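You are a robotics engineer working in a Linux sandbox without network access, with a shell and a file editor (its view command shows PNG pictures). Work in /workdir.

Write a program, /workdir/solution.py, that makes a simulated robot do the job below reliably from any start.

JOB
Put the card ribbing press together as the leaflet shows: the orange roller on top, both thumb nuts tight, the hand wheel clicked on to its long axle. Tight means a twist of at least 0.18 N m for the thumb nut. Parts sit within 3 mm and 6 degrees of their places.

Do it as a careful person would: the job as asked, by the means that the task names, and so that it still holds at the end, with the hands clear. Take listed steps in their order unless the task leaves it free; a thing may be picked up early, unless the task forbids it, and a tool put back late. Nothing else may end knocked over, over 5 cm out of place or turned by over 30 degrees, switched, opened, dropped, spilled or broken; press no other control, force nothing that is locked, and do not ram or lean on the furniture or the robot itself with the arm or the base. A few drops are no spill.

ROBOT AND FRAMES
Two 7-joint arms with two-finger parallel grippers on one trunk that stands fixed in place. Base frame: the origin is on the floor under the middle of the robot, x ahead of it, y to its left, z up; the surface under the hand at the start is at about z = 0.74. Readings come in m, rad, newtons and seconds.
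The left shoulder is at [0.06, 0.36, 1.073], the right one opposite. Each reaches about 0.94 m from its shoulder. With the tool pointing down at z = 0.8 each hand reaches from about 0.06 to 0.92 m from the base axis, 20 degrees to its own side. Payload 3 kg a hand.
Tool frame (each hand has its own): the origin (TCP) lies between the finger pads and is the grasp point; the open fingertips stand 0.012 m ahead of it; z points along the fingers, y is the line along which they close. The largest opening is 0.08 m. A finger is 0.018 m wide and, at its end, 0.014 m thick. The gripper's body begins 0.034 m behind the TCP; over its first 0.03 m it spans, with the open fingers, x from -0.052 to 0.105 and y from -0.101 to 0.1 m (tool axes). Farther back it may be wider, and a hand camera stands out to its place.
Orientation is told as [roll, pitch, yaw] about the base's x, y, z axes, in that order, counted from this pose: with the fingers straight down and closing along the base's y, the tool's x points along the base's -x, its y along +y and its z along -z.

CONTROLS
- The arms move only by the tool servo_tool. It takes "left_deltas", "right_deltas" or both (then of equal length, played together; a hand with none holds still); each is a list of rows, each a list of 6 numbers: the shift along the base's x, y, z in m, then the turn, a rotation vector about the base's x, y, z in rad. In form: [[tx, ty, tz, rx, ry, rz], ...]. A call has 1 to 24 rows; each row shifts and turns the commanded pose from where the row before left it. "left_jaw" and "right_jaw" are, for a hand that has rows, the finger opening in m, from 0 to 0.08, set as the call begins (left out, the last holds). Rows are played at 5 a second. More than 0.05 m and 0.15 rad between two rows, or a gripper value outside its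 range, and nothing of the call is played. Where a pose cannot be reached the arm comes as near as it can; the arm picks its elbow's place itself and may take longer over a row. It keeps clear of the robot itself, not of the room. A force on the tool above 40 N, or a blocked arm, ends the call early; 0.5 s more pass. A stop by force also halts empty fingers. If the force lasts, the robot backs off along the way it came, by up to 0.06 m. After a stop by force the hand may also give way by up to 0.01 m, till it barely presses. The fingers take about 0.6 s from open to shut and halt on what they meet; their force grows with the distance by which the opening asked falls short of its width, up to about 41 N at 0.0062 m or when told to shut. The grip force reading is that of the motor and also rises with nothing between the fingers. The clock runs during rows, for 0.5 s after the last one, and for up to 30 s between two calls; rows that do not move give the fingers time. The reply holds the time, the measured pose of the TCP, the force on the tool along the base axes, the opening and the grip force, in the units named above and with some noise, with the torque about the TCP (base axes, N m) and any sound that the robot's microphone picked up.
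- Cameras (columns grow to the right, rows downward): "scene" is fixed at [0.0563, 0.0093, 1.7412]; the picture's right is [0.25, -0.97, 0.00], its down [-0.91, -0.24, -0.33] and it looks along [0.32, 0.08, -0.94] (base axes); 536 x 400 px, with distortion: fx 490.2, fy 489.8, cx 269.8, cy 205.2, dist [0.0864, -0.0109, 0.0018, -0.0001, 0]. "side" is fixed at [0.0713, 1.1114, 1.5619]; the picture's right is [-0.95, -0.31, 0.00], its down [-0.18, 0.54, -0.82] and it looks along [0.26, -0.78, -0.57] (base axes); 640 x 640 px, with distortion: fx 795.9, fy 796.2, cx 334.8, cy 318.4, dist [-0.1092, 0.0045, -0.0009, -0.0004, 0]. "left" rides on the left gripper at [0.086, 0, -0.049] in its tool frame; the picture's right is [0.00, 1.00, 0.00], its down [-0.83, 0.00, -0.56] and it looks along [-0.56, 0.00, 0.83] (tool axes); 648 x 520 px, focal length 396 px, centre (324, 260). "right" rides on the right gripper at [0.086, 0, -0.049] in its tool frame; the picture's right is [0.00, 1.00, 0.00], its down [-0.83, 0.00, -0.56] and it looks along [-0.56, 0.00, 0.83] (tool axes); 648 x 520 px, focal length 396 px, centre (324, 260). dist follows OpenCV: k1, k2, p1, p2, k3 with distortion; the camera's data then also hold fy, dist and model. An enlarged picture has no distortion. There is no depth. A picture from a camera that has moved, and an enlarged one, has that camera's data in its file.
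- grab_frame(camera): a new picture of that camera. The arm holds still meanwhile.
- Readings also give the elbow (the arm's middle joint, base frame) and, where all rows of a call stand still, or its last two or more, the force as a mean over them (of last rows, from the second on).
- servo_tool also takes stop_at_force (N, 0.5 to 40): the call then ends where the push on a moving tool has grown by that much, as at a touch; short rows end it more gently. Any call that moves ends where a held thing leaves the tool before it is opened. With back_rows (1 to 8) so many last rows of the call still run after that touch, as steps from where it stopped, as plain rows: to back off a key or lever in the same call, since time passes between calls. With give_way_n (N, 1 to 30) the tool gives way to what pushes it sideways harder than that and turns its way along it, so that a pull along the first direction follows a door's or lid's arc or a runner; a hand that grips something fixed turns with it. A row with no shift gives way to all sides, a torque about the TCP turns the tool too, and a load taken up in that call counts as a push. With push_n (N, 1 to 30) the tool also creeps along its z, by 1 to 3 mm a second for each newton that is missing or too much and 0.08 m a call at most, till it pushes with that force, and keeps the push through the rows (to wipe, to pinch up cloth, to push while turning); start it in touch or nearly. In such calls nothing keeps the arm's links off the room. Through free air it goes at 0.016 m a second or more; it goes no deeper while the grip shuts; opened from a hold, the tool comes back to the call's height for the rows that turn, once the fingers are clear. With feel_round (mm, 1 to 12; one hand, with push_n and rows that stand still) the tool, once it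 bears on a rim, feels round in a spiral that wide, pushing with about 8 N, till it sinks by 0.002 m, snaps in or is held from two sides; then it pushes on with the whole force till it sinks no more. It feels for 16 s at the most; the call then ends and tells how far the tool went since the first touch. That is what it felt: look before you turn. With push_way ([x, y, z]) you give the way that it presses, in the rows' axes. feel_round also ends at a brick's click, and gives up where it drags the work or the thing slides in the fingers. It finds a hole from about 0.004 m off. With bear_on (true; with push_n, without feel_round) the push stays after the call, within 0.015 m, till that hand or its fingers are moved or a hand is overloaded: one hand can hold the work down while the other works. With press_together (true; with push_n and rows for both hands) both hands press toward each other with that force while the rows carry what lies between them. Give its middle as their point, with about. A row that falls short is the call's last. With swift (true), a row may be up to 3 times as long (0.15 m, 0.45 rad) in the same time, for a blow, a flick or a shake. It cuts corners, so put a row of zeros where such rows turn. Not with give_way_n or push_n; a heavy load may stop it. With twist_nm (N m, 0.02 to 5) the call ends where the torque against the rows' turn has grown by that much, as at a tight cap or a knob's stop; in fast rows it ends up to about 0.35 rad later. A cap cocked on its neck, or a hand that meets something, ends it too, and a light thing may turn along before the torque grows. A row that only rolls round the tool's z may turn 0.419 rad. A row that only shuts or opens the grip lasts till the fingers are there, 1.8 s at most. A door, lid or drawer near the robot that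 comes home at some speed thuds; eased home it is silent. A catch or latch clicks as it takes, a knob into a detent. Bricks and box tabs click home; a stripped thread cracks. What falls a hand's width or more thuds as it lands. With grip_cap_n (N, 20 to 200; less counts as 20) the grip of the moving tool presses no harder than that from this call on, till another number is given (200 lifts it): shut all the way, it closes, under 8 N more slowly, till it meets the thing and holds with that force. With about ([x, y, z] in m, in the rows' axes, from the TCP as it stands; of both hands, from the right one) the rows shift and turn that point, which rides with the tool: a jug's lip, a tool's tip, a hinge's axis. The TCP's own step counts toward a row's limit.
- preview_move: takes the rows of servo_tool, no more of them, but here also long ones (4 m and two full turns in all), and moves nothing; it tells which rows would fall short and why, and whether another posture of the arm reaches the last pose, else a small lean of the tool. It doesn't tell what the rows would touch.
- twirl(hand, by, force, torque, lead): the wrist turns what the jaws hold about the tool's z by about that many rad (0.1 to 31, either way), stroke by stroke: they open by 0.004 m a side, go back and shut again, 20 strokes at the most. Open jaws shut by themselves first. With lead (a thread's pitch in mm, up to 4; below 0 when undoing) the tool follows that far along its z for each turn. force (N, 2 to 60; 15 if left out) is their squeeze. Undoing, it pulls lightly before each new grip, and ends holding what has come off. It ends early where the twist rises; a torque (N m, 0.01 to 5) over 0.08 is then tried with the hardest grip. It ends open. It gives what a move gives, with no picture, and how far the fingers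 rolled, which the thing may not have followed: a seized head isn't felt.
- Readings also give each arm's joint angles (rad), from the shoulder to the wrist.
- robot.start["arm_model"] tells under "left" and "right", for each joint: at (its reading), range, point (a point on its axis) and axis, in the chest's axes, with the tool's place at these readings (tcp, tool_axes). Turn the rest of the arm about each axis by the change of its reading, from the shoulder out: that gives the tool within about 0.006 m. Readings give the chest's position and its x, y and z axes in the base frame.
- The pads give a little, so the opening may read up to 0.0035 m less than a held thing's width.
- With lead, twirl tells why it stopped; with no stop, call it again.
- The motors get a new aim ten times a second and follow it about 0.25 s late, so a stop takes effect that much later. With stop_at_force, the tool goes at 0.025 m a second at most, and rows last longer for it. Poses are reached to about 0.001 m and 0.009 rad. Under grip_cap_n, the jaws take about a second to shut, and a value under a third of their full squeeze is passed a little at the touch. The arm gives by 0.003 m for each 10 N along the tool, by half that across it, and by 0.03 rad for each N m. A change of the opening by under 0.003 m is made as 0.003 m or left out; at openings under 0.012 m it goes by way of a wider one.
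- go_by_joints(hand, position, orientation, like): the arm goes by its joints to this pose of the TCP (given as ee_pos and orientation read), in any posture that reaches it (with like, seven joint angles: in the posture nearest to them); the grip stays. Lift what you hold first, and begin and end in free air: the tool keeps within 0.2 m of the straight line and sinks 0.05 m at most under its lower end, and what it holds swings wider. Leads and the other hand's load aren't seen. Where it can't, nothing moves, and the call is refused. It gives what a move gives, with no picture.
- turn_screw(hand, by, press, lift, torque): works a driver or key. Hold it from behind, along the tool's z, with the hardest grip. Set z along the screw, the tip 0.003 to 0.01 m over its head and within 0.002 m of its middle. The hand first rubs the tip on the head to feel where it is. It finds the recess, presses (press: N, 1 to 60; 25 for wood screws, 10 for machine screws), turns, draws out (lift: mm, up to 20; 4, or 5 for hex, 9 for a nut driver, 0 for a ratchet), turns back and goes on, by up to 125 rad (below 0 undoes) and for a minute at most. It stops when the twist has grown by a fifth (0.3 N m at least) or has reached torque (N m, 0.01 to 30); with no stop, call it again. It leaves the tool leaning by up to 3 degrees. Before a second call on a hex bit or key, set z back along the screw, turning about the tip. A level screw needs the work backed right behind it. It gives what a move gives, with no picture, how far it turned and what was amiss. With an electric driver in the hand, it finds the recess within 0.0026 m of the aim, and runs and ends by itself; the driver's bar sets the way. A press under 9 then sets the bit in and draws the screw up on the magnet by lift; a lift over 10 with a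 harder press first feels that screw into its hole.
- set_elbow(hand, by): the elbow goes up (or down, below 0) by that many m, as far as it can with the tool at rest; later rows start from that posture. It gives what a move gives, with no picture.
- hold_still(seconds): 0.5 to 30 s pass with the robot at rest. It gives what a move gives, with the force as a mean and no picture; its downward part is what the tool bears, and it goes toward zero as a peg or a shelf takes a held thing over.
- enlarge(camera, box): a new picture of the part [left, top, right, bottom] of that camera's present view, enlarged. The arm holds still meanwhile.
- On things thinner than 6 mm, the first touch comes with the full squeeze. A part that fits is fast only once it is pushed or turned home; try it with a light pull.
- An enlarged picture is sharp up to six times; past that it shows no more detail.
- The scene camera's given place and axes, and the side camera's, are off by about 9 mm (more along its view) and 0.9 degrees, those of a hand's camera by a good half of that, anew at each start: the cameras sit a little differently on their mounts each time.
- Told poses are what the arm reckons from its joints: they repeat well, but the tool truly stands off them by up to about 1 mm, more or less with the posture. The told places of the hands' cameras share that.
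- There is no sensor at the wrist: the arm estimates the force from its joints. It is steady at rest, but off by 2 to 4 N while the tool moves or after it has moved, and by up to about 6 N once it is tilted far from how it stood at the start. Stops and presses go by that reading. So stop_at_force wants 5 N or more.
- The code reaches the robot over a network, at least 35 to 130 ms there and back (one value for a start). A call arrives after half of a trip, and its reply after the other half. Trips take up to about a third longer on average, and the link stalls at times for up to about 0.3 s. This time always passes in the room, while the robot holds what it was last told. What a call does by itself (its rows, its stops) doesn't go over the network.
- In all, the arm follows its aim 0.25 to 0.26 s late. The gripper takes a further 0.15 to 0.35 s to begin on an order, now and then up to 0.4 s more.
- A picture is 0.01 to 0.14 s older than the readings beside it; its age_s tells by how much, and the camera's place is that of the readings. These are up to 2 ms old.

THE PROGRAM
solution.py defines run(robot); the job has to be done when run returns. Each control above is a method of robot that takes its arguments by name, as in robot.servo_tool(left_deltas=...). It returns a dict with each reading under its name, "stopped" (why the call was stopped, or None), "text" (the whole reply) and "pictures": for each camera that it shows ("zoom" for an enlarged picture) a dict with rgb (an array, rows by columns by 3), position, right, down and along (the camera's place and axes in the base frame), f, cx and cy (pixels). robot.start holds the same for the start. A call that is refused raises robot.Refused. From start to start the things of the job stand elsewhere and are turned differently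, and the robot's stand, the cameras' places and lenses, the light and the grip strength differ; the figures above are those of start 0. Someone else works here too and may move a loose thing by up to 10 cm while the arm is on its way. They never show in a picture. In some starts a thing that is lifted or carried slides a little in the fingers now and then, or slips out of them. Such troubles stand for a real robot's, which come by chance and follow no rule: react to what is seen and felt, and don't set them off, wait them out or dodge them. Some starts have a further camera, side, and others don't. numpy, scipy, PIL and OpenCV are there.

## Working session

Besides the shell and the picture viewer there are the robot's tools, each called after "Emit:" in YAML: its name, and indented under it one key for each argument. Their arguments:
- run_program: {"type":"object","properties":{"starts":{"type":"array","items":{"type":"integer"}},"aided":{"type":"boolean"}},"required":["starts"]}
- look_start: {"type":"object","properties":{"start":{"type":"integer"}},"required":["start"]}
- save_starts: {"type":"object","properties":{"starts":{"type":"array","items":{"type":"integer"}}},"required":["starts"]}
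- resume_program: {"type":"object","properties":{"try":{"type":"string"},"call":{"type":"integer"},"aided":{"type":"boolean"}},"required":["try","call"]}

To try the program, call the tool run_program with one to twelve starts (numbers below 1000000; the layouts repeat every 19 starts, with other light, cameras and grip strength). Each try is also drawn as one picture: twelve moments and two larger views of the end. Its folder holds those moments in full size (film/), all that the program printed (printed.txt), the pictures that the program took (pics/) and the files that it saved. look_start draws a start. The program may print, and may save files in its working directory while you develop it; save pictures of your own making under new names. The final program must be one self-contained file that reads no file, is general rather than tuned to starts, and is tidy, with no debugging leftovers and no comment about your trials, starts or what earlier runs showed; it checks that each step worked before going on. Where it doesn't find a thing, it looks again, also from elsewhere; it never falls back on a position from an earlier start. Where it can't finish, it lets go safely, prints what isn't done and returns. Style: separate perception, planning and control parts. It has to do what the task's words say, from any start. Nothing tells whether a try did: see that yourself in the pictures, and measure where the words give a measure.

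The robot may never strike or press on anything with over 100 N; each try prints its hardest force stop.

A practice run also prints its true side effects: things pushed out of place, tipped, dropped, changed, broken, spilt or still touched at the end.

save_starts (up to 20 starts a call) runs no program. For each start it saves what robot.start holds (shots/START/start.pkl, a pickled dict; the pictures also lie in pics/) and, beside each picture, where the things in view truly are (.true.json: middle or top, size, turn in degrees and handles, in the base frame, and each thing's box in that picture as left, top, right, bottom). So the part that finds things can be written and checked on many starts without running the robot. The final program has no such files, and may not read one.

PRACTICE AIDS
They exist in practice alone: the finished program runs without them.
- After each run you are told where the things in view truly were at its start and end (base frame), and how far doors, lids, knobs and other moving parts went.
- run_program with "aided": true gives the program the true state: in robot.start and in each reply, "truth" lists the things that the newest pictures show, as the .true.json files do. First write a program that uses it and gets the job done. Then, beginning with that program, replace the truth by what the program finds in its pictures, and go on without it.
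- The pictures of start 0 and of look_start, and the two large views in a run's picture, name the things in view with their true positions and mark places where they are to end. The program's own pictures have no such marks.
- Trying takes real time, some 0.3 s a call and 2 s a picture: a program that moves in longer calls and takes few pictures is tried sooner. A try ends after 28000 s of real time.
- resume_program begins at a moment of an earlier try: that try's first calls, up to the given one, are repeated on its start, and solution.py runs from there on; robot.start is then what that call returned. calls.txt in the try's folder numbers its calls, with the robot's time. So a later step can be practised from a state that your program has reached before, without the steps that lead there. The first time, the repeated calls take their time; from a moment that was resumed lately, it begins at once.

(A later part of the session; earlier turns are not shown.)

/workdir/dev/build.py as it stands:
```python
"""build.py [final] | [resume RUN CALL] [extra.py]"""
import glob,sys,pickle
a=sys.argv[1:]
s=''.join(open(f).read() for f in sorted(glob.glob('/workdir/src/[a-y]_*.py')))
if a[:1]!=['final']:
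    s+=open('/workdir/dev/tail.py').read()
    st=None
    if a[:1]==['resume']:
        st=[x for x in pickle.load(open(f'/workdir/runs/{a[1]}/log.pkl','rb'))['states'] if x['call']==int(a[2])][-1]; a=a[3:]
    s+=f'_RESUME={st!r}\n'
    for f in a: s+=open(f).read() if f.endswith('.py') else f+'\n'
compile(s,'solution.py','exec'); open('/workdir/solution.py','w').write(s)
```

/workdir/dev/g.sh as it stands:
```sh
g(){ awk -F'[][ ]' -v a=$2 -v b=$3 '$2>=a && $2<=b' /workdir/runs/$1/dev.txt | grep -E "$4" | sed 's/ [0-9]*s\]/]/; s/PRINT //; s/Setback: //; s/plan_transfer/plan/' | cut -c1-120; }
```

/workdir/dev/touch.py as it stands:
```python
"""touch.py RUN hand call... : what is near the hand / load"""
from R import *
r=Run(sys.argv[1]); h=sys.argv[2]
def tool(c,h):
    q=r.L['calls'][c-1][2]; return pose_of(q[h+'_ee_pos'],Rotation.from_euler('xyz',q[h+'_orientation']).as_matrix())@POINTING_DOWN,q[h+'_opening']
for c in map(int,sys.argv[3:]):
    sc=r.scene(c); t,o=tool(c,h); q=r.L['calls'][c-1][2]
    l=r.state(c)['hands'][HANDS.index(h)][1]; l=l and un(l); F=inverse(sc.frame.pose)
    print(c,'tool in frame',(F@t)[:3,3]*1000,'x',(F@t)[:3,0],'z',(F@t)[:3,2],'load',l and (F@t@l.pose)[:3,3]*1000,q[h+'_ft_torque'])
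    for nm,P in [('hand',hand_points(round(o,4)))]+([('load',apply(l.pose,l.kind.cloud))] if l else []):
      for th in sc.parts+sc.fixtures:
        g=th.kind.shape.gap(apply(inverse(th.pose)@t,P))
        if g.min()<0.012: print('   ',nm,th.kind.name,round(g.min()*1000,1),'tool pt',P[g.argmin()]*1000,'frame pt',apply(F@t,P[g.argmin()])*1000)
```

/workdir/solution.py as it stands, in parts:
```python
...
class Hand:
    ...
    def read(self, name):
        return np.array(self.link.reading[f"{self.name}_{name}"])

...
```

```bash
cd /workdir && sed -n 330,717p src/c_perception.py
```

```text
def with_glare(mask, pale):
    """The mask with the pale patches that it largely borders on: faces that glare has bleached."""
    pale, reach = np.uint8(pale & ~mask), np.ones((7, 7), np.uint8)
    count, patches = cv2.connectedComponents(pale)
    rim = pale > cv2.erode(pale, None, borderValue=0)
    bordered = np.bincount(patches[rim], cv2.dilate(np.uint8(mask), reach)[rim], count)
    return mask | (bordered > 0.3 * np.bincount(patches[rim], minlength=count))[patches]


def colour_masks(view):
    """Which pixels have each of the kit's colours, judged against the dark grey of the board."""
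    logs = np.log(view.image + 5)
    red, yellow, light = logs[..., 0] - logs[..., 1], logs[..., 1] - logs[..., 2], logs.max(axis=2)
    free = ~view.silhouette(view.blockers, 4)
    greys = free & (np.abs(red) < 0.13) & (np.abs(yellow) < 0.15) & (light < np.log(135))
    red_0, yellow_0, light_0 = ([np.median(a[greys]) for a in (red, yellow, light)] if greys.mean() > 0.03
                                else (0.01, -0.03, np.log(90)))
    red, yellow, light = red - red_0, yellow - yellow_0, light - light_0
    deep_orange = np.float32((red > 0.33) & (yellow > 0.42) & (yellow < red + 0.42))
    by_orange = cv2.blur(deep_orange, (int(view.focal / 16),) * 2) > 0.12  # glare may have bleached it
    glaring = (np.abs(red) < 0.1) & (light > max(0.6, light.max() - 0.08))
    masks = {"teal": red < -0.22,
             "orange": by_orange & (red + yellow > 0.5),
             "brass": with_glare((yellow > 0.46) & (yellow > red + 0.3) & (red > -0.1), glaring),
             "white": (red > -0.12) & (red + yellow < 0.27) & (light > 0.45),
             "not wood": red + yellow < 0.27,
             "dark": (np.abs(red) < 0.12) & (np.abs(yellow) < 0.14) & (light < 0.35)}
    return {name: mask & free for name, mask in masks.items()}


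def find_panel(kind, views, masks, height, xs, ys, yaws):
    """Finds the large flat thing that the masks show by trying its outline on a grid of places."""
    shape = kind.shape
    rim = shape.points[::max(1, len(shape.points) // 70)]
    along = shape.tangents[::max(1, len(shape.points) // 70)]
    inward = (shape.low + shape.high) / 2 - rim
    inward = 0.012 * unit(inward - along * np.sum(inward * along, axis=1, keepdims=True))
    places = np.array(list(itertools.product(xs, ys, [height])))
    layers = [(view, cv2.blur(np.float32(mask), (5, 5)), ~view.silhouette(view.blockers, 16))
              for view, mask in zip(views, masks)]
    guesses = []
    for yaw in yaws:
        scores = np.zeros(len(places))
        for view, mask, free in layers:
            inner, outer = (view.project(places[:, None] + apply(turn(z=yaw), rim + s * inward)) for s in (1, -1))
            usable = view.shows(inner) & view.shows(outer) & sample(free, outer)
            scores += np.sum(usable * (sample(mask, inner) - sample(mask, outer) - 0.2), axis=1)
        guesses.append((scores.max(), shift(*places[scores.argmax()]) @ turn(z=yaw)))
    pose = max(guesses, key=lambda guess: guess[0])[1]
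    return fit(shape, pose, views, 0.014, slack=(0.05, 0.05, 0.002, 1e-5, 1e-5, 0.1))


def find_board(views):
    masks = [colour_masks(view)["dark"] for view in views]
    return find_panel(BOARD, views, masks, TABLE_HEIGHT + BOARD_THICKNESS + MAT_THICKNESS,
                      np.arange(0.3, 0.8, 0.012), np.arange(-0.3, 0.3, 0.012), np.arange(-20, 21, 2) * DEG)


def find_leaflet(views, board):
    x, y, z = board[:3, 3]
    masks = [colour_masks(view)["not wood"] & ~view.silhouette([(BOARD.shape, board)], 3) for view in views]
    return find_panel(LEAFLET, views, masks, z - BOARD_THICKNESS, x + np.arange(0.1, 0.4, 0.01),
                      y + np.arange(-0.35, 0.35, 0.012), np.arange(-30, 31, 3) * DEG)


# ---------- Telling the parts apart

def blobs(view, mask, scene):
    """The patches of the mask that lie on the table and could be a part, nearest the board first."""
    grid = view.on_level(np.stack(np.meshgrid(*map(np.arange, view.size)), axis=-1), scene.floor + 0.01)
    mask = cv2.morphologyEx(np.uint8(mask & scene.on_table(grid)), cv2.MORPH_CLOSE, np.ones((3, 3), np.uint8))
    mask = cv2.morphologyEx(mask, cv2.MORPH_OPEN, np.ones((3, 3), np.uint8))
    count, labels, stats, centres = cv2.connectedComponentsWithStats(mask)
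    found = []
    for k in range(1, count):
        middle = view.on_level(centres[k], scene.floor)
        area = stats[k, cv2.CC_STAT_AREA] / view.scale_at(middle) ** 2
        if area > 1.5e-4:
            found.append((max(scene.beyond_board(middle), 0) - area, area, labels == k))
    return [blob[1:] for blob in sorted(found, key=lambda blob: blob[0])]


def carry_over(mask, wide, close):
    """A mask of the wide view as it lies in an enlarged part of that view."""
    zoom = close.focal / wide.focal
    warp = np.c_[np.eye(2) * zoom, close.centre - zoom * wide.centre]
    return cv2.warpAffine(np.float32(mask), warp, tuple(map(int, close.size))) > 0.5


def long_axle_evidence(pose, view):
    """Above zero if the stretch that only the long axle has looks more like the axle than like what lies beyond."""
    across = np.cross(UP, unit(apply(inverse(pose), view.eye) - 0.1 * UP))
    strips = []
    for start in (76, 98, 118):
        points = apply(pose, (start + np.arange(8))[:, None, None] * MM * UP + either_way(7, 0.5)[:, None] * MM * unit(across))
        if not (view.shows(view.project(points)).all() and view.unblocked(points.reshape(-1, 3), view.blockers).all()):
            return 0.0
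        strips.append(sample(view.image, view.project(points)).mean(axis=0))
    axle, stretch, beyond = strips
    return (np.abs(stretch - beyond).mean() - np.abs(stretch - axle).mean()) * (across @ across) / 255


def bore_evidence(pose, view):
    """Above zero if the wheel's face has a dark middle, below if it is plain, zero if it does not show."""
    bore, face = (apply(pose, lathe([(radius, -11) for radius in radii], sides=16)) for radii in ((1, 2.5, 4), (7.5, 9)))
    facing = unit(view.eye - bore[0]) @ pose[:3, 2] < -0.12
    if not (facing and view.shows(view.project(face)).all() and view.unblocked(face, view.blockers).all()):
        return 0.0
    bore, face = (sample(view.image, view.project(points)).sum(axis=1) for points in (bore, face))
    return 0.89 - np.percentile(bore, 15) / np.median(face)


def right_way_round(kind, pose, view, known_axis=(0, 0, 0)):
    """The pose of a part that looks much the same from both ends, turned end for end if the view says so."""
    if kind is ORANGE_ROLLER:
        evidence, flipped = long_axle_evidence, pose @ turn(x=np.pi)
    elif kind is WHEEL:
        evidence, flipped = bore_evidence, pose @ shift(z=-2.7 * MM) @ turn(x=np.pi)
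    else:
        return pose
    return max((pose, flipped), key=lambda way: evidence(way, view) + 0.02 * (way[:3, 2] @ known_axis))


def identify(kinds, view, mask, region, scene, others):
    """Which of the kinds the region shows, and its fit."""
    spot = view.on_level(np.argwhere(region).mean(axis=0)[::-1], scene.floor + 0.015)
    results = []
    for leaning in (False, True):
        for kind in kinds:
            on_table = scene.beyond_board(spot) > (-0.7 * kind.shape.radius if leaning else 0)
            floors = [scene.floor - BOARD_THICKNESS * on_table] + scene.ledges(view.eye, spot)
            found = best_fit(search(kind, view, mask, region, floor, leaning, others) for floor in floors)
            if found.match > 0.15 and scene.by_the_frame(found.pose):
                found = search_depth(kind, found, view, mask, others)
            results.append((kind, found))
        kind, found = max(results, key=lambda result: result[1].match)
        if found.match > 0.75:
            break
    found.pose = right_way_round(kind, found.pose, view)
    return kind, found


def find_parts(wide, enlarge, scene):
    """Adds to the scene those of its missing parts that a wide view shows, and gives the doubtful finds.

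    enlarge(pixels) gives a close view of a piece of the wide one.
    """
    masks, doubtful = colour_masks(wide), []
    for colour in ("teal", "orange", "white", "brass"):
        dismissed = np.zeros_like(masks[colour])
        while any(kind.colour == colour for kind in scene.missing()):
            bodies = [part.body for part in scene.parts]
            alike = [part.body for part in scene.parts if part.kind.colour == colour]
            mask = masks[colour] & ~wide.silhouette(alike, 2, among=bodies)
            patches = blobs(wide, mask & ~dismissed, scene)
            if not patches:
                break
            area, patch = patches[0]
            kinds = [kind for kind in KIT if kind in scene.missing() and kind.colour == colour
                     and 0.25 * kind.least_area < area < 4 * kind.most_area]
            if kinds:
                pixels = np.argwhere(patch)[:, ::-1]
                middle = pixels.mean(axis=0)
                has_axles = GREY_ROLLER in kinds or ORANGE_ROLLER in kinds
                close = enlarge(middle + (pixels - middle) * (1.7 if has_axles else 1))
                region = cv2.morphologyEx(np.uint8(patch), cv2.MORPH_CLOSE, np.ones((15, 15), np.uint8))
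                kind, found = identify(kinds, close, carry_over(mask, wide, close), carry_over(region, wide, close),
                                       scene, [body for body in bodies if close.silhouette([body]).any()])
                match = found.match * scene.on_table(found.pose[:3, 3])
                if match > kind.good_match:
                    scene.parts.append(Thing(kind, found.pose))
                    continue
                if match > 0.72 * kind.good_match:
                    doubtful.append((match, Thing(kind, found.pose)))
            dismissed |= patch
    return doubtful


# ---------- Keeping track of known things

def shortlist(shape, pose, guesses, step, view, others=()):
    """The few of many guesses, step apart round the pose, that suit the picture's edges best."""
    index = visible_edges(shape, pose, view, others)
    if len(index) == 0:
        return []
    index = index[::len(index) // 80 + 1]
    zoom = min(1.0, 2 / (step * view.scale_at(apply(pose, shape.points[index].mean(axis=0)))))
    maps = edge_maps(cv2.resize(view.image, None, fx=zoom, fy=zoom, interpolation=cv2.INTER_AREA))
    scores = []
    for some in np.array_split(guesses, len(guesses) // 2000 + 1):
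        a, b = (view.project(points @ some[:, :3, :3].transpose(0, 2, 1) + some[:, None, :3, 3])
                for points in (shape.points[index], shape.points[index] + MM * shape.tangents[index]))
        bins = np.round(np.arctan2((a - b)[..., 0], (b - a)[..., 1]) * DIRECTIONS / (2 * np.pi)).astype(int) % DIRECTIONS
        at = np.clip((a + 0.5) * zoom, 0, np.array(maps.shape[:0:-1]) - 1).astype(int)
        scores.append(np.where(view.shows(a), maps[bins, at[..., 1], at[..., 0]], 0.25).mean(axis=1))
    best = []
    for guess in guesses[np.argsort(-np.concatenate(scores))[:300]]:
        if len(best) < 6 and all(distance(guess, other) + shape.radius * angle(guess, other) > 2.5 * step for other in best):
            best.append(guess)
    return best


def find_again(part, view, scene):
    """Finds a loose part near where it was last seen."""
    kind, others = part.kind, scene.around(part)
    mask = colour_masks(view)[kind.colour]
    found = try_guess(kind, part.pose, view, mask, others) if kind.colour == "brass" else fit_lying(kind, part.pose, view, others)
    near = np.zeros(mask.shape, np.uint8)
    cv2.circle(near, tuple(map(int, view.project(part.position))), int(0.012 * view.scale_at(part.position)), 1, -1)
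    if near.any() and (found.match < 0.7 or kind.colour == "brass"):
        found = best_fit([found, identify([kind], view, mask, near > 0, scene, others)[1]])
    found.pose = right_way_round(kind, found.pose, view, part.pose[:3, 2])
    return found


def find_in_hand(load, view, tool):
    """Finds a held part, which may have sagged or swung between the pads, or been pushed back."""
    kind, before = load.kind, tool @ load.pose
    shown = ~view.silhouette(view.blockers, 4)

    def fit_from(pose):
        return fit(kind.shape, pose, [view], 2.5 * MM, (), (0.002, 0.0005, 0.002, 0.01, 0.05, 0.01), tool)

    def merit(found):
        """Stray edges inside the outline speak against a fit, save on ribbed or domed parts. So does a long slide."""
        clean = 0 if kind.round else explained(kind, found.pose, view, view.silhouette([(kind.shape, found.pose)]) & shown)
        slid = found.pose @ inverse(load.pose)
        return (found.match + 0.5 * clean - 0.35 * angle(slid, tool) - 3 * distance(slid, tool)
                - (found.edges < 0.6 * unmoved.edges))

    unmoved = fit_from(before)
    best = max([unmoved] + [fit_from(raised(tool @ turn(y=swung * DEG) @ load.pose, -sag * MM))
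                            for swung in either_way(7, 3.5) for sag in (0, 3) if unmoved.match < 0.95], key=merit)
    for reach, step in ((12 * MM, 2 * MM), (7 * MM, MM)):
        if best.match < 0.88:
            slides = nudges(either_way(reach, step), 0, either_way(reach, step), 0, either_way(44 * reach, 22 * step), 0)
            guesses = shortlist(kind.shape, best.pose, tool @ slides @ inverse(tool) @ best.pose, step, view)
            other = max((fit_from(fit_from(guess).pose) for guess in guesses), key=merit, default=best)
            if merit(other) > merit(best) + 0.03:
                best = other
    return best


def find_frame(scene, views, reach):
    """Finds the frame, with all that is built in, within reach of where it was last seen."""
    def fit_from(pose):
        others = [(part.kind.shape, pose @ part.seat.pose) for part in scene.built_in] + [part.body for part in scene.loose()]
        return fit(FRAME.shape, pose, views, 4 * MM, others, (0.005, 0.005, 0.001, 0.003, 0.003, 0.05))

    frame = scene.frame
    found = fit_from(frame.pose)
    if found.match < 0.5:
        step = max(reach / 22, 2.5 * MM)
        guesses = frame.pose @ nudges(*[either_way(reach, step)] * 2, 0, 0, 0, either_way(6 * reach, 12 * step))
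        moved = best_fit(fit_from(guess) for view in views
                         for guess in shortlist(FRAME.shape, frame.pose, guesses, step, view, scene.around(frame)))
        if moved.match > found.match + 0.08 and moved.edges > 50:
            return moved
    return found


def find_in_seat(part, seat, view, scene):
    """Finds a part in its seat, or on the way into it."""
    shape, frame, others = part.kind.shape, scene.frame.pose, scene.around(part)
    place = frame @ seat.pose

    def fit_from(pose):
        return fit(shape, pose, [view], 3 * MM, others, (0.003, 0.003, 0.0003, 0.02, 0.02, 0.03),
                   swing(UP, unit(view.eye - place[:3, 3])))

    found = fit_from(place)
    stuck = best_fit(fit_from(frame @ shift(*gap * seat.way_out) @ seat.pose)
                     for gap in np.arange(4 * MM, seat.depth + 4 * MM, 4 * MM) if found.match < 0.8)
    return stuck if stuck.match > found.match + 0.1 else found


def knocked_out(part, views, scene):
    """Whether the part is a platform that no view shows in its pocket. A falling part can tip it out."""
    if part.kind is not PLATFORM:
        return False
    fits = [fit(*part.body, [view], 3 * MM, scene.around(part), (0.002,) * 3 + (0.02,) * 3) for view in views]
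    return best_fit(fits).match < 0.57


def find_on_stud(place, view):
    """Finds a nut anywhere on the stud over its place."""
    return best_fit(fit(NUT.shape, raised(place, gap * MM), [view], 2 * MM, (), (0.7 * MM, 0.7 * MM, 3 * MM, 0.02, 0.02, 0.02))
                    for gap in range(0, 8, 2))


# ---------- What is known of the table

class Scene:
    """The things on the table, as last seen. A part that is being carried is not among them."""

    def __init__(self, board, leaflet):
        self.board, self.leaflet = board, leaflet
        self.floor = board[2, 3]
        self.fixtures = [Thing(BOARD, board), Thing(LEAFLET_SPACE, leaflet)]
        self.parts = []
        self.failed_grips = []  # poses of the tool at which a part could not be taken

    @property
    def frame(self):
        return next((part for part in self.parts if part.kind is FRAME), None)

    @property
    def built_in(self):
        return [part for part in self.parts if part.seat]

    def beyond_board(self, point):
        return (np.abs(apply(inverse(self.board), point)[:2]) - BOARD_HALF).max()

    def on_table(self, points):
        """Which points lie over the open table, where a part could be."""
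        local, by_leaflet = apply(inverse(self.board), points), apply(inverse(self.leaflet), points)
        return ((local[..., 0] > -0.207) & (local[..., 0] < 0.42) & (np.abs(local[..., 1]) < 0.62)
                & ((by_leaflet[..., 0] < -0.005) | (np.abs(by_leaflet[..., 1]) > 0.22)))

    def by_the_frame(self, pose):
        return self.frame is not None and np.all(np.abs((inverse(self.frame.pose) @ pose)[:2, 3]) < FRAME.shape.high[:2] + 0.02)

    def ledges(self, eye, spot):
        """The height, if any, at which a part that shows from the eye toward this spot would lie on the press."""
        points = spot + np.outer(np.arange(0.11, 0.005, -0.002), (eye - spot) / (eye[2] - spot[2])) - 0.015 * UP
        inside = np.zeros(len(points), bool)
        for part in self.parts:
            if part.seat or part.kind is FRAME:
                inside |= part.kind.shape.gap(apply(inverse(part.pose), points)) < 0
        return points[inside, 2][:1].tolist()

    def loose(self, kind=None):
        return [part for part in self.parts if kind in (None, part.kind) and part.kind is not FRAME and not part.seat]

    def lying_on(self, part):
        """The loose parts that would be lifted with this one."""
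        lifted = np.vstack([apply(raised(part.pose, by * MM), part.kind.cloud) for by in (7, 14, 21)])
        return [other for other in self.loose() if other.is_near(part, 0)
                and other.kind.shape.gap(apply(inverse(other.pose), lifted)).min() < -2 * MM]

    def with_filled(self, seats):
        """The scene as it will be with these seats filled too."""
        later = copy.copy(self)
        later.parts = self.parts + [Thing(seat.kind, self.frame.pose @ seat.pose, seat) for seat in seats]
        return later

    def occupant(self, seat):
        return next((part for part in self.parts if part.seat is seat), None)

    def missing(self):
        return [kind for kind in KIT for _ in range(kind.count - sum(part.kind is kind for part in self.parts))]

    def fill_up(self, doubtful):
        """Takes the best of the doubtful finds for the parts that are still missing."""
        for _, thing in sorted(doubtful, key=lambda find: -find[0]):
            if thing.kind in self.missing() and all(distance(thing.pose, part.pose) > 0.02 for part in self.parts):
                self.parts.append(thing)

    def around(self, thing):
        """The bodies of the other parts that could hide some of this one."""
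        return [part.body for part in self.parts if part.is_near(thing, 0.05)]

    def follow_frame(self, found):
        """Moves the frame to a fit if that is convincing, and tells whether it is. A long move needs more proof."""
        if found.edges < 40 or found.match < np.interp(distance(found.pose, self.frame.pose), (2 * MM, 0.01), (0.32, 0.5)):
            return False
        self.frame.pose = found.pose
        for part in self.built_in:
            part.pose = found.pose @ part.seat.pose
        return True

    def arrivals(self, seats, share):
        """The loose parts that have no more than this share of their way into a free seat left, with the seats."""
        for seat in seats:
            for part in self.loose(seat.kind):
                at = inverse(self.frame.pose) @ part.pose
                gap = np.clip((at - seat.pose)[:3, 3] @ seat.way_out, 0, share * seat.depth)
                if (not self.occupant(seat) and distance(at, shift(*gap * seat.way_out) @ seat.pose) < 4 * MM
                        and part.kind.turned(at, seat.pose) < 8 * DEG):
                    yield part, seat

    def note_seated(self, part, seat):
        part.seat, part.pose = seat, self.frame.pose @ seat.pose

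    def note_cradles(self):
        """The rollers and the wheel come in cradles, which stay where they are."""
        self.fixtures += [Thing(CRADLES[part.kind], part.kind.likes(part.pose)[0])
                          for part in self.parts if part.kind in CRADLES]
```

```bash
cd /workdir/dev; python touch.py 029_start77 left 304 310 316 322 324 | grep -v "^    " | cut -c1-150; python touch.py 028_start73 right 536 542 | grep -v "^    " | cut -c1-150; . g.sh; g 028_start73 515 536 . ; cd ..; python dev/build.py; python -c "import ast;ast.parse(open('solution.py').read())"
```

```text
304 tool in frame [119.22   1.98  75.46] x [ 0.81 -0.15 -0.56] z [-0.58 -0.21 -0.78] load [116.96   1.88  73.49] [0.2, -0.08, -0.16]
310 tool in frame [119.72   2.2   76.31] x [ 0.82 -0.15 -0.56] z [-0.58 -0.22 -0.79] load [117.37   2.08  74.3 ] [0.08, -0.18, -0.15]
316 tool in frame [109.36   0.98  74.91] x [ 0.81 -0.14 -0.56] z [-0.58 -0.22 -0.78] load [106.96   0.84  72.88] [0.11, 0.12, -0.08]
322 tool in frame [107.06   0.85  74.92] x [ 0.81 -0.15 -0.56] z [-0.58 -0.21 -0.78] load [104.66   0.73  72.9 ] [0.16, 0.01, -0.01]
324 tool in frame [107.43   0.69  74.7 ] x [ 0.81 -0.15 -0.57] z [-0.58 -0.21 -0.78] load [105.42   0.68  73.06] [0.26, -0.11, -0.07]
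536 tool in frame [-118.91    0.8    76.26] x [-0.78 -0.17 -0.6 ] z [ 0.62 -0.2  -0.75] load [-117.07    0.26   73.97] [0.01, 0.15, 0.07]
542 tool in frame [-109.35   -0.31   74.95] x [-0.79 -0.16 -0.58] z [ 0.61 -0.2  -0.77] load [-107.63   -0.85   72.67] [-0.05, -0.04, -0.05]
[516] fit wheel m=0.90 n=308 d=0.4/1.3  
[517] feel reach_for short 0.7 F [-0.4  0.5 -0.4] 
[518] set_jaw right 51.2 38.1N 
[520] find_in_hand wheel m=0.96 n=48 d=1.0/0.2  
[524] find_in_hand wheel m=0.95 n=48 d=0.6/0.0  
[524] find_frame frame m=0.73 n=149 d=2.0/0.8  
[526] find_in_hand wheel m=0.93 n=79 d=0.9/9.4  
[526] find_frame frame m=0.68 n=364 d=1.0/0.0  
[526] plan_brace press frame 1.5 left hold [-45   0   4] gc 0.0 tilt 30  
[528] find_frame frame m=0.71 n=56 d=2.3/0.1  
[529] feel brace short 1.1 F [ 1.  -0.6 -0.6] 
[530] set_jaw left 55.8 38.5N 
[532] find_in_hand wheel m=0.90 n=79 d=0.1/0.4  
[532] find_frame frame m=0.61 n=275 d=2.3/0.3  
[535] find_in_hand wheel m=0.89 n=80 d=0.4/0.5  
[535] find_frame frame m=0.65 n=487 d=0.3/0.1  
[536]   stopped: stopped in row 5 (right hand): the force on the tool changed by as much as was asked; the commanded pos
[536] feel click_on short 18.1 F [-0.8  0.1  0.7] 
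```

Emit:
run_program:
  starts: [86,87,88,89,90,91,92,93,95,96,97,121]

```text
start 86: the program ran to its end; ended at 960 s after 330 calls; force stops 0; side effects: none; picture: runs/030_start86/film.png
truly, at the start (base frame, m): press frame middle [0.507, 0.114, 0.802], turned 74.0 degrees; bearing block middle [0.24, 0.154, 0.758], turned 161.0 degrees; bearing block middle [0.485, 0.304, 0.763], turned -31.0 degrees; bearing block middle [0.583, 0.252, 0.763], turned 179.0 degrees; bearing block middle [0.324, 0.235, 0.763], turned -130.0 degrees; ribbed roller middle [0.37, 0.37, 0.765], turned -1.0 degrees; ribbed roller middle [0.37, -0.179, 0.765], turned 3.0 degrees; feed platform middle [0.487, 0.477, 0.777], turned 68.0 degrees; feed platform middle [0.289, -0.124, 0.777], turned 55.0 degrees; top plate middle [0.335, 0.1, 0.756], turned -90.0 degrees; thumb nut middle [0.571, 0.444, 0.755], turned -69.0 degrees; thumb nut middle [0.248, 0.015, 0.751], turned 116.0 degrees; hand wheel middle [0.455, -0.23, 0.776], turned -90.0 degrees; black project board middle [0.425, 0.1, 0.751], turned -90.0 degrees; ribbing press leaflet middle [0.758, 0.098, 0.873], turned -101.0 degrees; folded teal t-shirt middle [0.595, -0.482, 0.771], turned -89.0 degrees
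truly, at the end (base frame, m): press frame middle [0.506, 0.115, 0.802], turned 75.0 degrees; bearing block middle [0.487, 0.043, 0.817], turned -105.0 degrees; bearing block middle [0.527, 0.187, 0.817], turned -105.0 degrees; bearing block middle [0.526, 0.187, 0.787], turned -105.0 degrees; bearing block middle [0.487, 0.043, 0.787], turned 75.0 degrees; ribbed roller middle [0.506, 0.114, 0.792], turned -15.0 degrees; ribbed roller middle [0.504, 0.106, 0.822], turned 165.0 degrees; feed platform middle [0.462, 0.128, 0.791], turned 75.0 degrees; feed platform middle [0.551, 0.103, 0.791], turned 75.0 degrees; top plate middle [0.506, 0.114, 0.84], turned -105.0 degrees; thumb nut middle [0.505, 0.037, 0.855], turned -131.0 degrees; thumb nut middle [0.507, 0.192, 0.855], turned -106.0 degrees; hand wheel middle [0.479, 0.015, 0.822], turned 164.0 degrees
The press is assembled.

start 87: the program ran to its end; ended at 963 s after 322 calls; force stops 0; side effects: none; picture: runs/030_start87/film.png
truly, at the start (base frame, m): press frame middle [0.496, 0.057, 0.802], turned -170.0 degrees; bearing block middle [0.518, 0.426, 0.763], turned 73.0 degrees; bearing block middle [0.308, 0.345, 0.763], turned -29.0 degrees; bearing block middle [0.35, 0.246, 0.763], turned 127.0 degrees; bearing block middle [0.51, 0.293, 0.763], turned -36.0 degrees; ribbed roller middle [0.37, 0.37, 0.765], turned 0.0 degrees; ribbed roller middle [0.37, -0.179, 0.765], turned 7.0 degrees; feed platform middle [0.476, 0.497, 0.777], turned -168.0 degrees; feed platform middle [0.566, -0.216, 0.777], turned -54.0 degrees; top plate middle [0.288, 0.065, 0.756], turned 95.0 degrees; thumb nut middle [0.262, 0.253, 0.755], turned 47.0 degrees; thumb nut middle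 [0.584, 0.181, 0.755], turned -95.0 degrees; hand wheel middle [0.455, -0.23, 0.776], turned -92.0 degrees; ribbing press leaflet middle [0.75, 0.164, 0.873], turned -91.0 degrees; black project board middle [0.425, 0.1, 0.751], turned -90.0 degrees; folded teal t-shirt middle [0.596, -0.482, 0.771], turned -89.0 degrees
truly, at the end (base frame, m): press frame middle [0.496, 0.057, 0.802], turned -169.0 degrees; bearing block middle [0.57, 0.071, 0.787], turned 11.0 degrees; bearing block middle [0.57, 0.071, 0.817], turned -169.0 degrees; bearing block middle [0.423, 0.044, 0.787], turned -170.0 degrees; bearing block middle [0.422, 0.043, 0.817], turned -169.0 degrees; ribbed roller middle [0.497, 0.057, 0.792], turned -80.0 degrees; ribbed roller middle [0.487, 0.055, 0.822], turned 101.0 degrees; feed platform middle [0.505, 0.011, 0.791], turned 11.0 degrees; feed platform middle [0.487, 0.103, 0.791], turned 11.0 degrees; top plate middle [0.497, 0.058, 0.84], turned 10.0 degrees; thumb nut middle [0.566, 0.09, 0.855], turned 103.0 degrees; thumb nut middle [0.426, 0.024, 0.855], turned -87.0 degrees; hand wheel middle [0.395, 0.038, 0.822], turned -79.0 degrees
The press is assembled.

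start 88: the program ran to its end; ended at 1113 s after 385 calls; force stops 0; side effects: none; picture: runs/030_start88/film.png
truly, at the start (base frame, m): press frame middle [0.595, -0.219, 0.802], turned -89.0 degrees; bearing block middle [0.343, 0.102, 0.759], turned 88.0 degrees; bearing block middle [0.594, 0.192, 0.763], turned 70.0 degrees; bearing block middle [0.52, 0.335, 0.763], turned 27.0 degrees; bearing block middle [0.673, 0.305, 0.763], turned -124.0 degrees; ribbed roller middle [0.473, 0.24, 0.765], turned 4.0 degrees; ribbed roller middle [0.47, -0.309, 0.765], turned 9.0 degrees; feed platform middle [0.602, 0.122, 0.777], turned -9.0 degrees; feed platform middle [0.745, -0.38, 0.761], turned 111.0 degrees; top plate middle [0.42, -0.015, 0.756], turned 60.0 degrees; thumb nut middle [0.382, 0.148, 0.755], turned -15.0 degrees; thumb nut middle [0.379, -0.228, 0.755], turned 27.0 degrees; hand wheel middle [0.554, -0.361, 0.776], turned -92.0 degrees; black project board middle [0.526, -0.031, 0.751], turned -90.0 degrees; ribbing press leaflet middle [0.818, -0.063, 0.873], turned -89.0 degrees; folded teal t-shirt middle [0.696, -0.632, 0.771], turned -89.0 degrees
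truly, at the end (base frame, m): press frame middle [0.595, -0.219, 0.802], turned -89.0 degrees; bearing block middle [0.593, -0.144, 0.787], turned 91.0 degrees; bearing block middle [0.593, -0.144, 0.817], turned 91.0 degrees; bearing block middle [0.596, -0.294, 0.817], turned -89.0 degrees; bearing block middle [0.597, -0.294, 0.787], turned -89.0 degrees; ribbed roller middle [0.595, -0.219, 0.792], turned 1.0 degrees; ribbed roller middle [0.594, -0.227, 0.822], turned 1.0 degrees; feed platform middle [0.641, -0.218, 0.791], turned -89.0 degrees; feed platform middle [0.548, -0.22, 0.791], turned 92.0 degrees; top plate middle [0.595, -0.219, 0.84], turned 91.0 degrees; thumb nut middle [0.616, -0.293, 0.855], turned -97.0 degrees; thumb nut middle [0.574, -0.144, 0.855], turned -26.0 degrees; hand wheel middle [0.596, -0.322, 0.822], turned 2.0 degrees
Setback: stopped in row 20 (left hand): the held thing left the tool
Setback: the thumb nut is not where it was
The press is assembled.

start 89: the program ran to its end; ended at 1159 s after 377 calls; force stops 0; side effects: none; picture: runs/030_start89/film.png
truly, at the start (base frame, m): press frame middle [0.623, -0.023, 0.802], turned 8.0 degrees; bearing block middle [0.595, 0.103, 0.763], turned -118.0 degrees; bearing block middle [0.44, 0.272, 0.763], turned 104.0 degrees; bearing block middle [0.625, 0.292, 0.763], turned 167.0 degrees; bearing block middle [0.571, 0.376, 0.763], turned -57.0 degrees; ribbed roller middle [0.52, 0.32, 0.765], turned 2.0 degrees; ribbed roller middle [0.52, -0.229, 0.765], turned 9.0 degrees; feed platform middle [0.737, 0.342, 0.777], turned -102.0 degrees; feed platform middle [0.738, -0.247, 0.777], turned 107.0 degrees; top plate middle [0.416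, -0.032, 0.756], turned 82.0 degrees; thumb nut middle [0.577, 0.425, 0.755], turned -4.0 degrees; thumb nut middle [0.715, 0.093, 0.755], turned 80.0 degrees; hand wheel middle [0.605, -0.28, 0.776], turned -92.0 degrees; black project board middle [0.575, 0.05, 0.751], turned -90.0 degrees; folded teal t-shirt middle [0.746, -0.532, 0.771], turned -89.0 degrees; folded teal t-shirt middle [0.749, -0.528, 0.75], turned -91.0 degrees
truly, at the end (base frame, m): press frame middle [0.623, -0.022, 0.802], turned 7.0 degrees; bearing block middle [0.549, -0.032, 0.787], turned -173.0 degrees; bearing block middle [0.697, -0.013, 0.787], turned -173.0 degrees; bearing block middle [0.549, -0.032, 0.817], turned 8.0 degrees; bearing block middle [0.697, -0.012, 0.817], turned -172.0 degrees; ribbed roller middle [0.623, -0.022, 0.792], turned -83.0 degrees; ribbed roller middle [0.613, -0.024, 0.822], turned 98.0 degrees; feed platform middle [0.629, -0.068, 0.791], turned -173.0 degrees; feed platform middle [0.617, 0.024, 0.791], turned -173.0 degrees; top plate middle [0.623, -0.023, 0.84], turned -172.0 degrees; thumb nut middle [0.551, -0.051, 0.855], turned -63.0 degrees; thumb nut middle [0.695, 0.007, 0.855], turned 118.0 degrees; hand wheel middle [0.52, -0.037, 0.822], turned 98.0 degrees
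Setback: the hand wheel has slid too far in the fingers
The press is assembled.

start 90: the program ran to its end; ended at 897 s after 301 calls; force stops 0; side effects: none; picture: runs/030_start90/film.png
truly, at the start (base frame, m): press frame middle [0.518, 0.029, 0.802], turned 12.0 degrees; bearing block middle [0.494, 0.374, 0.763], turned 157.0 degrees; bearing block middle [0.624, 0.258, 0.763], turned 154.0 degrees; bearing block middle [0.501, -0.104, 0.763], turned 121.0 degrees; bearing block middle [0.523, 0.145, 0.763], turned -91.0 degrees; ribbed roller middle [0.42, 0.27, 0.765], turned -2.0 degrees; ribbed roller middle [0.42, -0.279, 0.765], turned 5.0 degrees; feed platform middle [0.608, 0.356, 0.777], turned -153.0 degrees; feed platform middle [0.634, -0.291, 0.777], turned -52.0 degrees; top plate middle [0.336, -0.079, 0.756], turned 100.0 degrees; thumb nut middle [0.348, 0.066, 0.755], turned 147.0 degrees; thumb nut middle [0.591, -0.152, 0.755], turned -54.0 degrees; hand wheel middle [0.505, -0.33, 0.776], turned -92.0 degrees; ribbing press leaflet middle [0.813, 0.01, 0.873], turned -85.0 degrees; folded teal t-shirt middle [0.646, -0.582, 0.771], turned -89.0 degrees; folded teal t-shirt middle [0.649, -0.578, 0.75], turned -91.0 degrees
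truly, at the end (base frame, m): press frame middle [0.518, 0.03, 0.802], turned 12.0 degrees; bearing block middle [0.592, 0.045, 0.817], turned 12.0 degrees; bearing block middle [0.592, 0.045, 0.787], turned -168.0 degrees; bearing block middle [0.444, 0.014, 0.817], turned -168.0 degrees; bearing block middle [0.445, 0.014, 0.787], turned 12.0 degrees; ribbed roller middle [0.518, 0.03, 0.792], turned -78.0 degrees; ribbed roller middle [0.508, 0.028, 0.822], turned -78.0 degrees; feed platform middle [0.528, -0.016, 0.791], turned -168.0 degrees; feed platform middle [0.509, 0.075, 0.791], turned 12.0 degrees; top plate middle [0.518, 0.03, 0.84], turned -169.0 degrees; thumb nut middle [0.587, 0.064, 0.855], turned 168.0 degrees; thumb nut middle [0.448, -0.005, 0.855], turned -62.0 degrees; hand wheel middle [0.415, 0.008, 0.822], turned 102.0 degrees
The press is assembled.

start 91: the program ran to its end; ended at 1006 s after 324 calls; force stops 0; side effects: none; picture: runs/030_start91/film.png
truly, at the start (base frame, m): press frame middle [0.579, 0.002, 0.802], turned -90.0 degrees; bearing block middle [0.609, 0.128, 0.763], turned -88.0 degrees; bearing block middle [0.514, 0.175, 0.763], turned -86.0 degrees; bearing block middle [0.597, 0.428, 0.763], turned -49.0 degrees; bearing block middle [0.476, 0.401, 0.763], turned -173.0 degrees; ribbed roller middle [0.462, 0.272, 0.765], turned -1.0 degrees; ribbed roller middle [0.466, -0.277, 0.765], turned 5.0 degrees; feed platform middle [0.621, 0.306, 0.777], turned 94.0 degrees; feed platform middle [0.596, -0.241, 0.777], turned 113.0 degrees; top plate middle [0.429, 0.001, 0.756], turned -90.0 degrees; thumb nut middle [0.352, -0.037, 0.755], turned -78.0 degrees; thumb nut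 middle [0.417, -0.176, 0.755], turned 164.0 degrees; hand wheel middle [0.551, -0.328, 0.776], turned -93.0 degrees; ribbing press leaflet middle [0.829, -0.104, 0.873], turned -83.0 degrees; black project board middle [0.519, 0.002, 0.751], turned -90.0 degrees; folded teal t-shirt middle [0.696, -0.582, 0.771], turned -89.0 degrees
truly, at the end (base frame, m): press frame middle [0.578, 0.003, 0.802], turned -89.0 degrees; bearing block middle [0.579, -0.073, 0.817], turned 91.0 degrees; bearing block middle [0.579, -0.072, 0.787], turned -89.0 degrees; bearing block middle [0.578, 0.077, 0.787], turned -89.0 degrees; bearing block middle [0.577, 0.078, 0.817], turned -89.0 degrees; ribbed roller middle [0.579, 0.003, 0.792], turned -179.0 degrees; ribbed roller middle [0.578, -0.005, 0.822], turned 1.0 degrees; feed platform middle [0.625, 0.003, 0.791], turned 91.0 degrees; feed platform middle [0.532, 0.002, 0.791], turned 91.0 degrees; top plate middle [0.579, 0.003, 0.84], turned 91.0 degrees; thumb nut middle [0.558, 0.078, 0.855], turned -65.0 degrees; thumb nut middle [0.599, -0.072, 0.855], turned 166.0 degrees; hand wheel middle [0.579, -0.1, 0.822], turned 1.0 degrees
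The press is assembled.

start 92: the program ran to its end; ended at 925 s after 315 calls; force stops 0; side effects: none; picture: runs/030_start92/film.png
truly, at the start (base frame, m): press frame middle [0.593, 0.072, 0.802], turned 8.0 degrees; bearing block middle [0.711, 0.428, 0.759], turned 94.0 degrees; bearing block middle [0.52, 0.426, 0.763], turned 1.0 degrees; bearing block middle [0.538, 0.246, 0.763], turned -168.0 degrees; bearing block middle [0.632, 0.254, 0.763], turned 11.0 degrees; ribbed roller middle [0.47, 0.37, 0.765], turned 1.0 degrees; ribbed roller middle [0.47, -0.179, 0.765], turned 5.0 degrees; feed platform middle [0.585, 0.569, 0.761], turned 9.0 degrees; feed platform middle [0.601, -0.141, 0.777], turned 87.0 degrees; top plate middle [0.435, 0.1, 0.756], turned -90.0 degrees; thumb nut middle [0.357, -0.057, 0.755], turned 131.0 degrees; thumb nut middle [0.396, -0.201, 0.755], turned 113.0 degrees; hand wheel middle [0.555, -0.23, 0.776], turned -92.0 degrees; ribbing press leaflet middle [0.827, 0.117, 0.873], turned -89.0 degrees; black project board middle [0.525, 0.1, 0.751], turned -90.0 degrees; folded teal t-shirt middle [0.695, -0.482, 0.771], turned -89.0 degrees
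truly, at the end (base frame, m): press frame middle [0.593, 0.072, 0.802], turned 8.0 degrees; bearing block middle [0.667, 0.082, 0.817], turned 8.0 degrees; bearing block middle [0.519, 0.062, 0.817], turned 8.0 degrees; bearing block middle [0.667, 0.082, 0.787], turned -172.0 degrees; bearing block middle [0.519, 0.062, 0.787], turned 8.0 degrees; ribbed roller middle [0.593, 0.072, 0.792], turned 98.0 degrees; ribbed roller middle [0.585, 0.07, 0.822], turned 98.0 degrees; feed platform middle [0.599, 0.026, 0.791], turned 8.0 degrees; feed platform middle [0.586, 0.118, 0.791], turned -172.0 degrees; top plate middle [0.592, 0.073, 0.84], turned -172.0 degrees; thumb nut middle [0.664, 0.102, 0.855], turned 157.0 degrees; thumb nut middle [0.521, 0.042, 0.855], turned 123.0 degrees; hand wheel middle [0.491, 0.057, 0.822], turned -82.0 degrees
The press is assembled.

start 93: the program ran to its end; ended at 1203 s after 411 calls; force stops 0; side effects: none; picture: runs/030_start93/film.png
truly, at the start (base frame, m): press frame middle [0.547, 0.057, 0.802], turned -70.0 degrees; bearing block middle [0.465, 0.409, 0.763], turned 84.0 degrees; bearing block middle [0.289, 0.221, 0.759], turned 137.0 degrees; bearing block middle [0.675, 0.288, 0.753], turned 162.0 degrees; bearing block middle [0.656, 0.402, 0.76], turned -69.0 degrees; ribbed roller middle [0.42, 0.32, 0.765], turned -1.0 degrees; ribbed roller middle [0.42, -0.229, 0.765], turned 3.0 degrees; feed platform middle [0.571, 0.479, 0.777], turned -73.0 degrees; feed platform middle [0.616, -0.218, 0.777], turned -179.0 degrees; top plate middle [0.377, 0.071, 0.756], turned 83.0 degrees; thumb nut middle [0.586, 0.267, 0.755], turned 125.0 degrees; thumb nut middle [0.353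, -0.22, 0.755], turned -2.0 degrees; hand wheel middle [0.505, -0.28, 0.776], turned -92.0 degrees; black project board middle [0.475, 0.05, 0.751], turned -90.0 degrees; ribbing press leaflet middle [0.809, 0.006, 0.873], turned -84.0 degrees; folded teal t-shirt middle [0.646, -0.532, 0.771], turned -89.0 degrees
truly, at the end (base frame, m): press frame middle [0.546, 0.057, 0.802], turned -71.0 degrees; bearing block middle [0.521, 0.128, 0.787], turned 110.0 degrees; bearing block middle [0.571, -0.013, 0.817], turned -71.0 degrees; bearing block middle [0.521, 0.128, 0.817], turned -70.0 degrees; bearing block middle [0.571, -0.014, 0.787], turned -71.0 degrees; ribbed roller middle [0.545, 0.058, 0.792], turned 20.0 degrees; ribbed roller middle [0.549, 0.049, 0.822], turned -160.0 degrees; feed platform middle [0.59, 0.073, 0.791], turned -70.0 degrees; feed platform middle [0.502, 0.041, 0.791], turned -71.0 degrees; top plate middle [0.547, 0.056, 0.84], turned 109.0 degrees; thumb nut middle [0.503, 0.121, 0.855], turned 97.0 degrees; thumb nut middle [0.589, -0.007, 0.855], turned 47.0 degrees; hand wheel middle [0.581, -0.04, 0.822], turned -161.0 degrees
Setback: the bearing block is not where it was
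Setback: stopped in row 8 (left hand): the held thing left the tool
The press is assembled.

start 95: the program ran to its end; ended at 1099 s after 419 calls; force stops 0; side effects: none; picture: runs/030_start95/film.png
truly, at the start (base frame, m): press frame middle [0.484, 0.109, 0.802], turned -89.0 degrees; bearing block middle [0.569, 0.462, 0.763], turned 138.0 degrees; bearing block middle [0.277, 0.354, 0.763], turned 74.0 degrees; bearing block middle [0.582, 0.235, 0.763], turned -116.0 degrees; bearing block middle [0.272, 0.304, 0.763], turned 57.0 degrees; ribbed roller middle [0.364, 0.376, 0.765], turned 0.0 degrees; ribbed roller middle [0.374, -0.173, 0.765], turned 6.0 degrees; feed platform middle [0.456, 0.443, 0.777], turned -16.0 degrees; feed platform middle [0.586, -0.174, 0.777], turned 17.0 degrees; top plate middle [0.352, 0.037, 0.756], turned 89.0 degrees; thumb nut middle [0.362, 0.251, 0.755], turned 39.0 degrees; thumb nut middle [0.277, 0.097, 0.755], turned -109.0 degrees; hand wheel middle [0.46, -0.222, 0.776], turned -92.0 degrees; ribbing press leaflet middle [0.765, 0.145, 0.873], turned -87.0 degrees; black project board middle [0.424, 0.107, 0.751], turned -89.0 degrees; folded teal t-shirt middle [0.595, -0.482, 0.771], turned -89.0 degrees
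truly, at the end (base frame, m): press frame middle [0.483, 0.108, 0.802], turned -89.0 degrees; bearing block middle [0.482, 0.183, 0.787], turned 91.0 degrees; bearing block middle [0.482, 0.184, 0.817], turned 91.0 degrees; bearing block middle [0.484, 0.034, 0.787], turned -89.0 degrees; bearing block middle [0.484, 0.033, 0.817], turned 91.0 degrees; ribbed roller middle [0.483, 0.108, 0.792], turned 1.0 degrees; ribbed roller middle [0.483, 0.099, 0.822], turned 1.0 degrees; feed platform middle [0.436, 0.107, 0.791], turned -90.0 degrees; feed platform middle [0.529, 0.109, 0.791], turned 91.0 degrees; top plate middle [0.483, 0.108, 0.84], turned 91.0 degrees; thumb nut middle [0.504, 0.034, 0.855], turned -9.0 degrees; thumb nut middle [0.462, 0.183, 0.855], turned -125.0 degrees; hand wheel middle [0.484, 0.005, 0.822], turned 180.0 degrees
Setback: stopped in row 10 (right hand): the held thing left the tool
Setback: stopped in row 11 (right hand): the held thing left the tool
Setback: the bearing block is not where it was
The press is assembled.

start 96: the program ran to its end; ended at 971 s after 315 calls; force stops 0; side effects: none; picture: runs/030_start96/film.png
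truly, at the start (base frame, m): press frame middle [0.6, -0.016, 0.802], turned -6.0 degrees; bearing block middle [0.551, -0.144, 0.763], turned -126.0 degrees; bearing block middle [0.424, 0.124, 0.763], turned -29.0 degrees; bearing block middle [0.397, 0.241, 0.763], turned -76.0 degrees; bearing block middle [0.559, 0.107, 0.763], turned -138.0 degrees; ribbed roller middle [0.466, 0.266, 0.765], turned -1.0 degrees; ribbed roller middle [0.457, -0.283, 0.765], turned 5.0 degrees; feed platform middle [0.625, 0.382, 0.777], turned -27.0 degrees; feed platform middle [0.671, -0.383, 0.777], turned 35.0 degrees; top plate middle [0.426, -0.003, 0.756], turned -91.0 degrees; thumb nut middle [0.409, -0.133, 0.755], turned 95.0 degrees; thumb nut middle [0.592, -0.217, 0.755], turned -44.0 degrees; hand wheel middle [0.541, -0.335, 0.776], turned -91.0 degrees; black project board middle [0.516, -0.004, 0.751], turned -91.0 degrees; ribbing press leaflet middle [0.852, 0.006, 0.873], turned -100.0 degrees
truly, at the end (base frame, m): press frame middle [0.6, -0.016, 0.802], turned -5.0 degrees; bearing block middle [0.675, -0.023, 0.787], turned 175.0 degrees; bearing block middle [0.526, -0.008, 0.787], turned -6.0 degrees; bearing block middle [0.526, -0.008, 0.817], turned -5.0 degrees; bearing block middle [0.675, -0.023, 0.817], turned 175.0 degrees; ribbed roller middle [0.6, -0.015, 0.792], turned -96.0 degrees; ribbed roller middle [0.591, -0.014, 0.822], turned 85.0 degrees; feed platform middle [0.595, -0.062, 0.791], turned 174.0 degrees; feed platform middle [0.605, 0.031, 0.791], turned 174.0 degrees; top plate middle [0.6, -0.016, 0.84], turned 174.0 degrees; thumb nut middle [0.676, -0.004, 0.855], turned 115.0 degrees; thumb nut middle [0.523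, -0.028, 0.855], turned -33.0 degrees; hand wheel middle [0.497, -0.006, 0.822], turned 85.0 degrees
The press is assembled.

start 97: the program ran to its end; ended at 1139 s after 318 calls; force stops 0; side effects: none; picture: runs/030_start97/film.png
truly, at the start (base frame, m): press frame middle [0.541, 0.114, 0.802], turned -89.0 degrees; bearing block middle [0.353, 0.446, 0.763], turned -30.0 degrees; bearing block middle [0.608, 0.388, 0.763], turned -112.0 degrees; bearing block middle [0.458, 0.523, 0.763], turned -171.0 degrees; bearing block middle [0.5, 0.345, 0.763], turned -106.0 degrees; ribbed roller middle [0.424, 0.383, 0.765], turned -3.0 degrees; ribbed roller middle [0.429, -0.166, 0.765], turned 4.0 degrees; feed platform middle [0.6, 0.493, 0.777], turned -18.0 degrees; feed platform middle [0.551, -0.059, 0.777], turned 140.0 degrees; top plate middle [0.33, 0.273, 0.756], turned 73.0 degrees; thumb nut middle [0.642, 0.332, 0.755], turned 96.0 degrees; thumb nut middle [0.363, -0.066, 0.755], turned -21.0 degrees; hand wheel middle [0.514, -0.216, 0.776], turned -93.0 degrees; black project board middle [0.481, 0.114, 0.751], turned -89.0 degrees
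truly, at the end (base frame, m): press frame middle [0.541, 0.114, 0.802], turned -90.0 degrees; bearing block middle [0.541, 0.04, 0.817], turned 91.0 degrees; bearing block middle [0.54, 0.189, 0.787], turned -90.0 degrees; bearing block middle [0.54, 0.189, 0.817], turned 91.0 degrees; bearing block middle [0.542, 0.039, 0.787], turned -89.0 degrees; ribbed roller middle [0.541, 0.114, 0.792], turned 1.0 degrees; ribbed roller middle [0.54, 0.105, 0.822], turned 1.0 degrees; feed platform middle [0.494, 0.114, 0.791], turned -90.0 degrees; feed platform middle [0.588, 0.114, 0.791], turned 91.0 degrees; top plate middle [0.541, 0.114, 0.84], turned 90.0 degrees; thumb nut middle [0.561, 0.04, 0.855], turned 44.0 degrees; thumb nut middle [0.521, 0.189, 0.855], turned 4.0 degrees; hand wheel middle [0.542, 0.011, 0.822], turned -179.0 degrees
The press is assembled.

start 121: the program ran to its end; ended at 1112 s after 435 calls; force stops 0; side effects: none; picture: runs/030_start121/film.png
truly, at the start (base frame, m): press frame middle [0.73, -0.084, 0.802], turned -97.0 degrees; bearing block middle [0.608, 0.145, 0.763], turned 135.0 degrees; bearing block middle [0.518, 0.327, 0.763], turned 19.0 degrees; bearing block middle [0.713, 0.13, 0.763], turned 157.0 degrees; bearing block middle [0.532, 0.132, 0.763], turned -179.0 degrees; ribbed roller middle [0.574, 0.282, 0.765], turned 3.0 degrees; ribbed roller middle [0.575, -0.267, 0.765], turned 9.0 degrees; feed platform middle [0.766, 0.378, 0.777], turned -121.0 degrees; feed platform middle [0.756, -0.265, 0.777], turned 113.0 degrees; top plate middle [0.49, -0.226, 0.756], turned -69.0 degrees; thumb nut middle [0.642, 0.301, 0.755], turned 116.0 degrees; thumb nut middle [0.657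, -0.384, 0.755], turned -21.0 degrees; hand wheel middle [0.66, -0.318, 0.776], turned -91.0 degrees; black project board middle [0.629, 0.012, 0.751], turned -90.0 degrees
truly, at the end (base frame, m): press frame middle [0.729, -0.084, 0.802], turned -97.0 degrees; bearing block middle [0.721, -0.158, 0.787], turned 83.0 degrees; bearing block middle [0.721, -0.159, 0.817], turned -96.0 degrees; bearing block middle [0.738, -0.009, 0.817], turned 84.0 degrees; bearing block middle [0.739, -0.009, 0.787], turned 83.0 degrees; ribbed roller middle [0.73, -0.083, 0.792], turned -7.0 degrees; ribbed roller middle [0.728, -0.091, 0.822], turned -6.0 degrees; feed platform middle [0.682, -0.078, 0.791], turned -97.0 degrees; feed platform middle [0.776, -0.089, 0.791], turned 83.0 degrees; top plate middle [0.73, -0.084, 0.84], turned 84.0 degrees; thumb nut middle [0.719, -0.007, 0.855], turned 91.0 degrees; thumb nut middle [0.74, -0.16, 0.855], turned -76.0 degrees; hand wheel middle [0.717, -0.185, 0.822], turned -6.0 degrees
Setback: the bearing block is not where it was
Setback: stopped in row 5 (right hand): the held thing left the tool
Setback: stopped in row 5 (left hand): the held thing left the tool
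Setback: stopped in row 17 (right hand): the held thing left the tool
Setback: stopped in row 15 (right hand): the held thing left the tool
The press is assembled.
```

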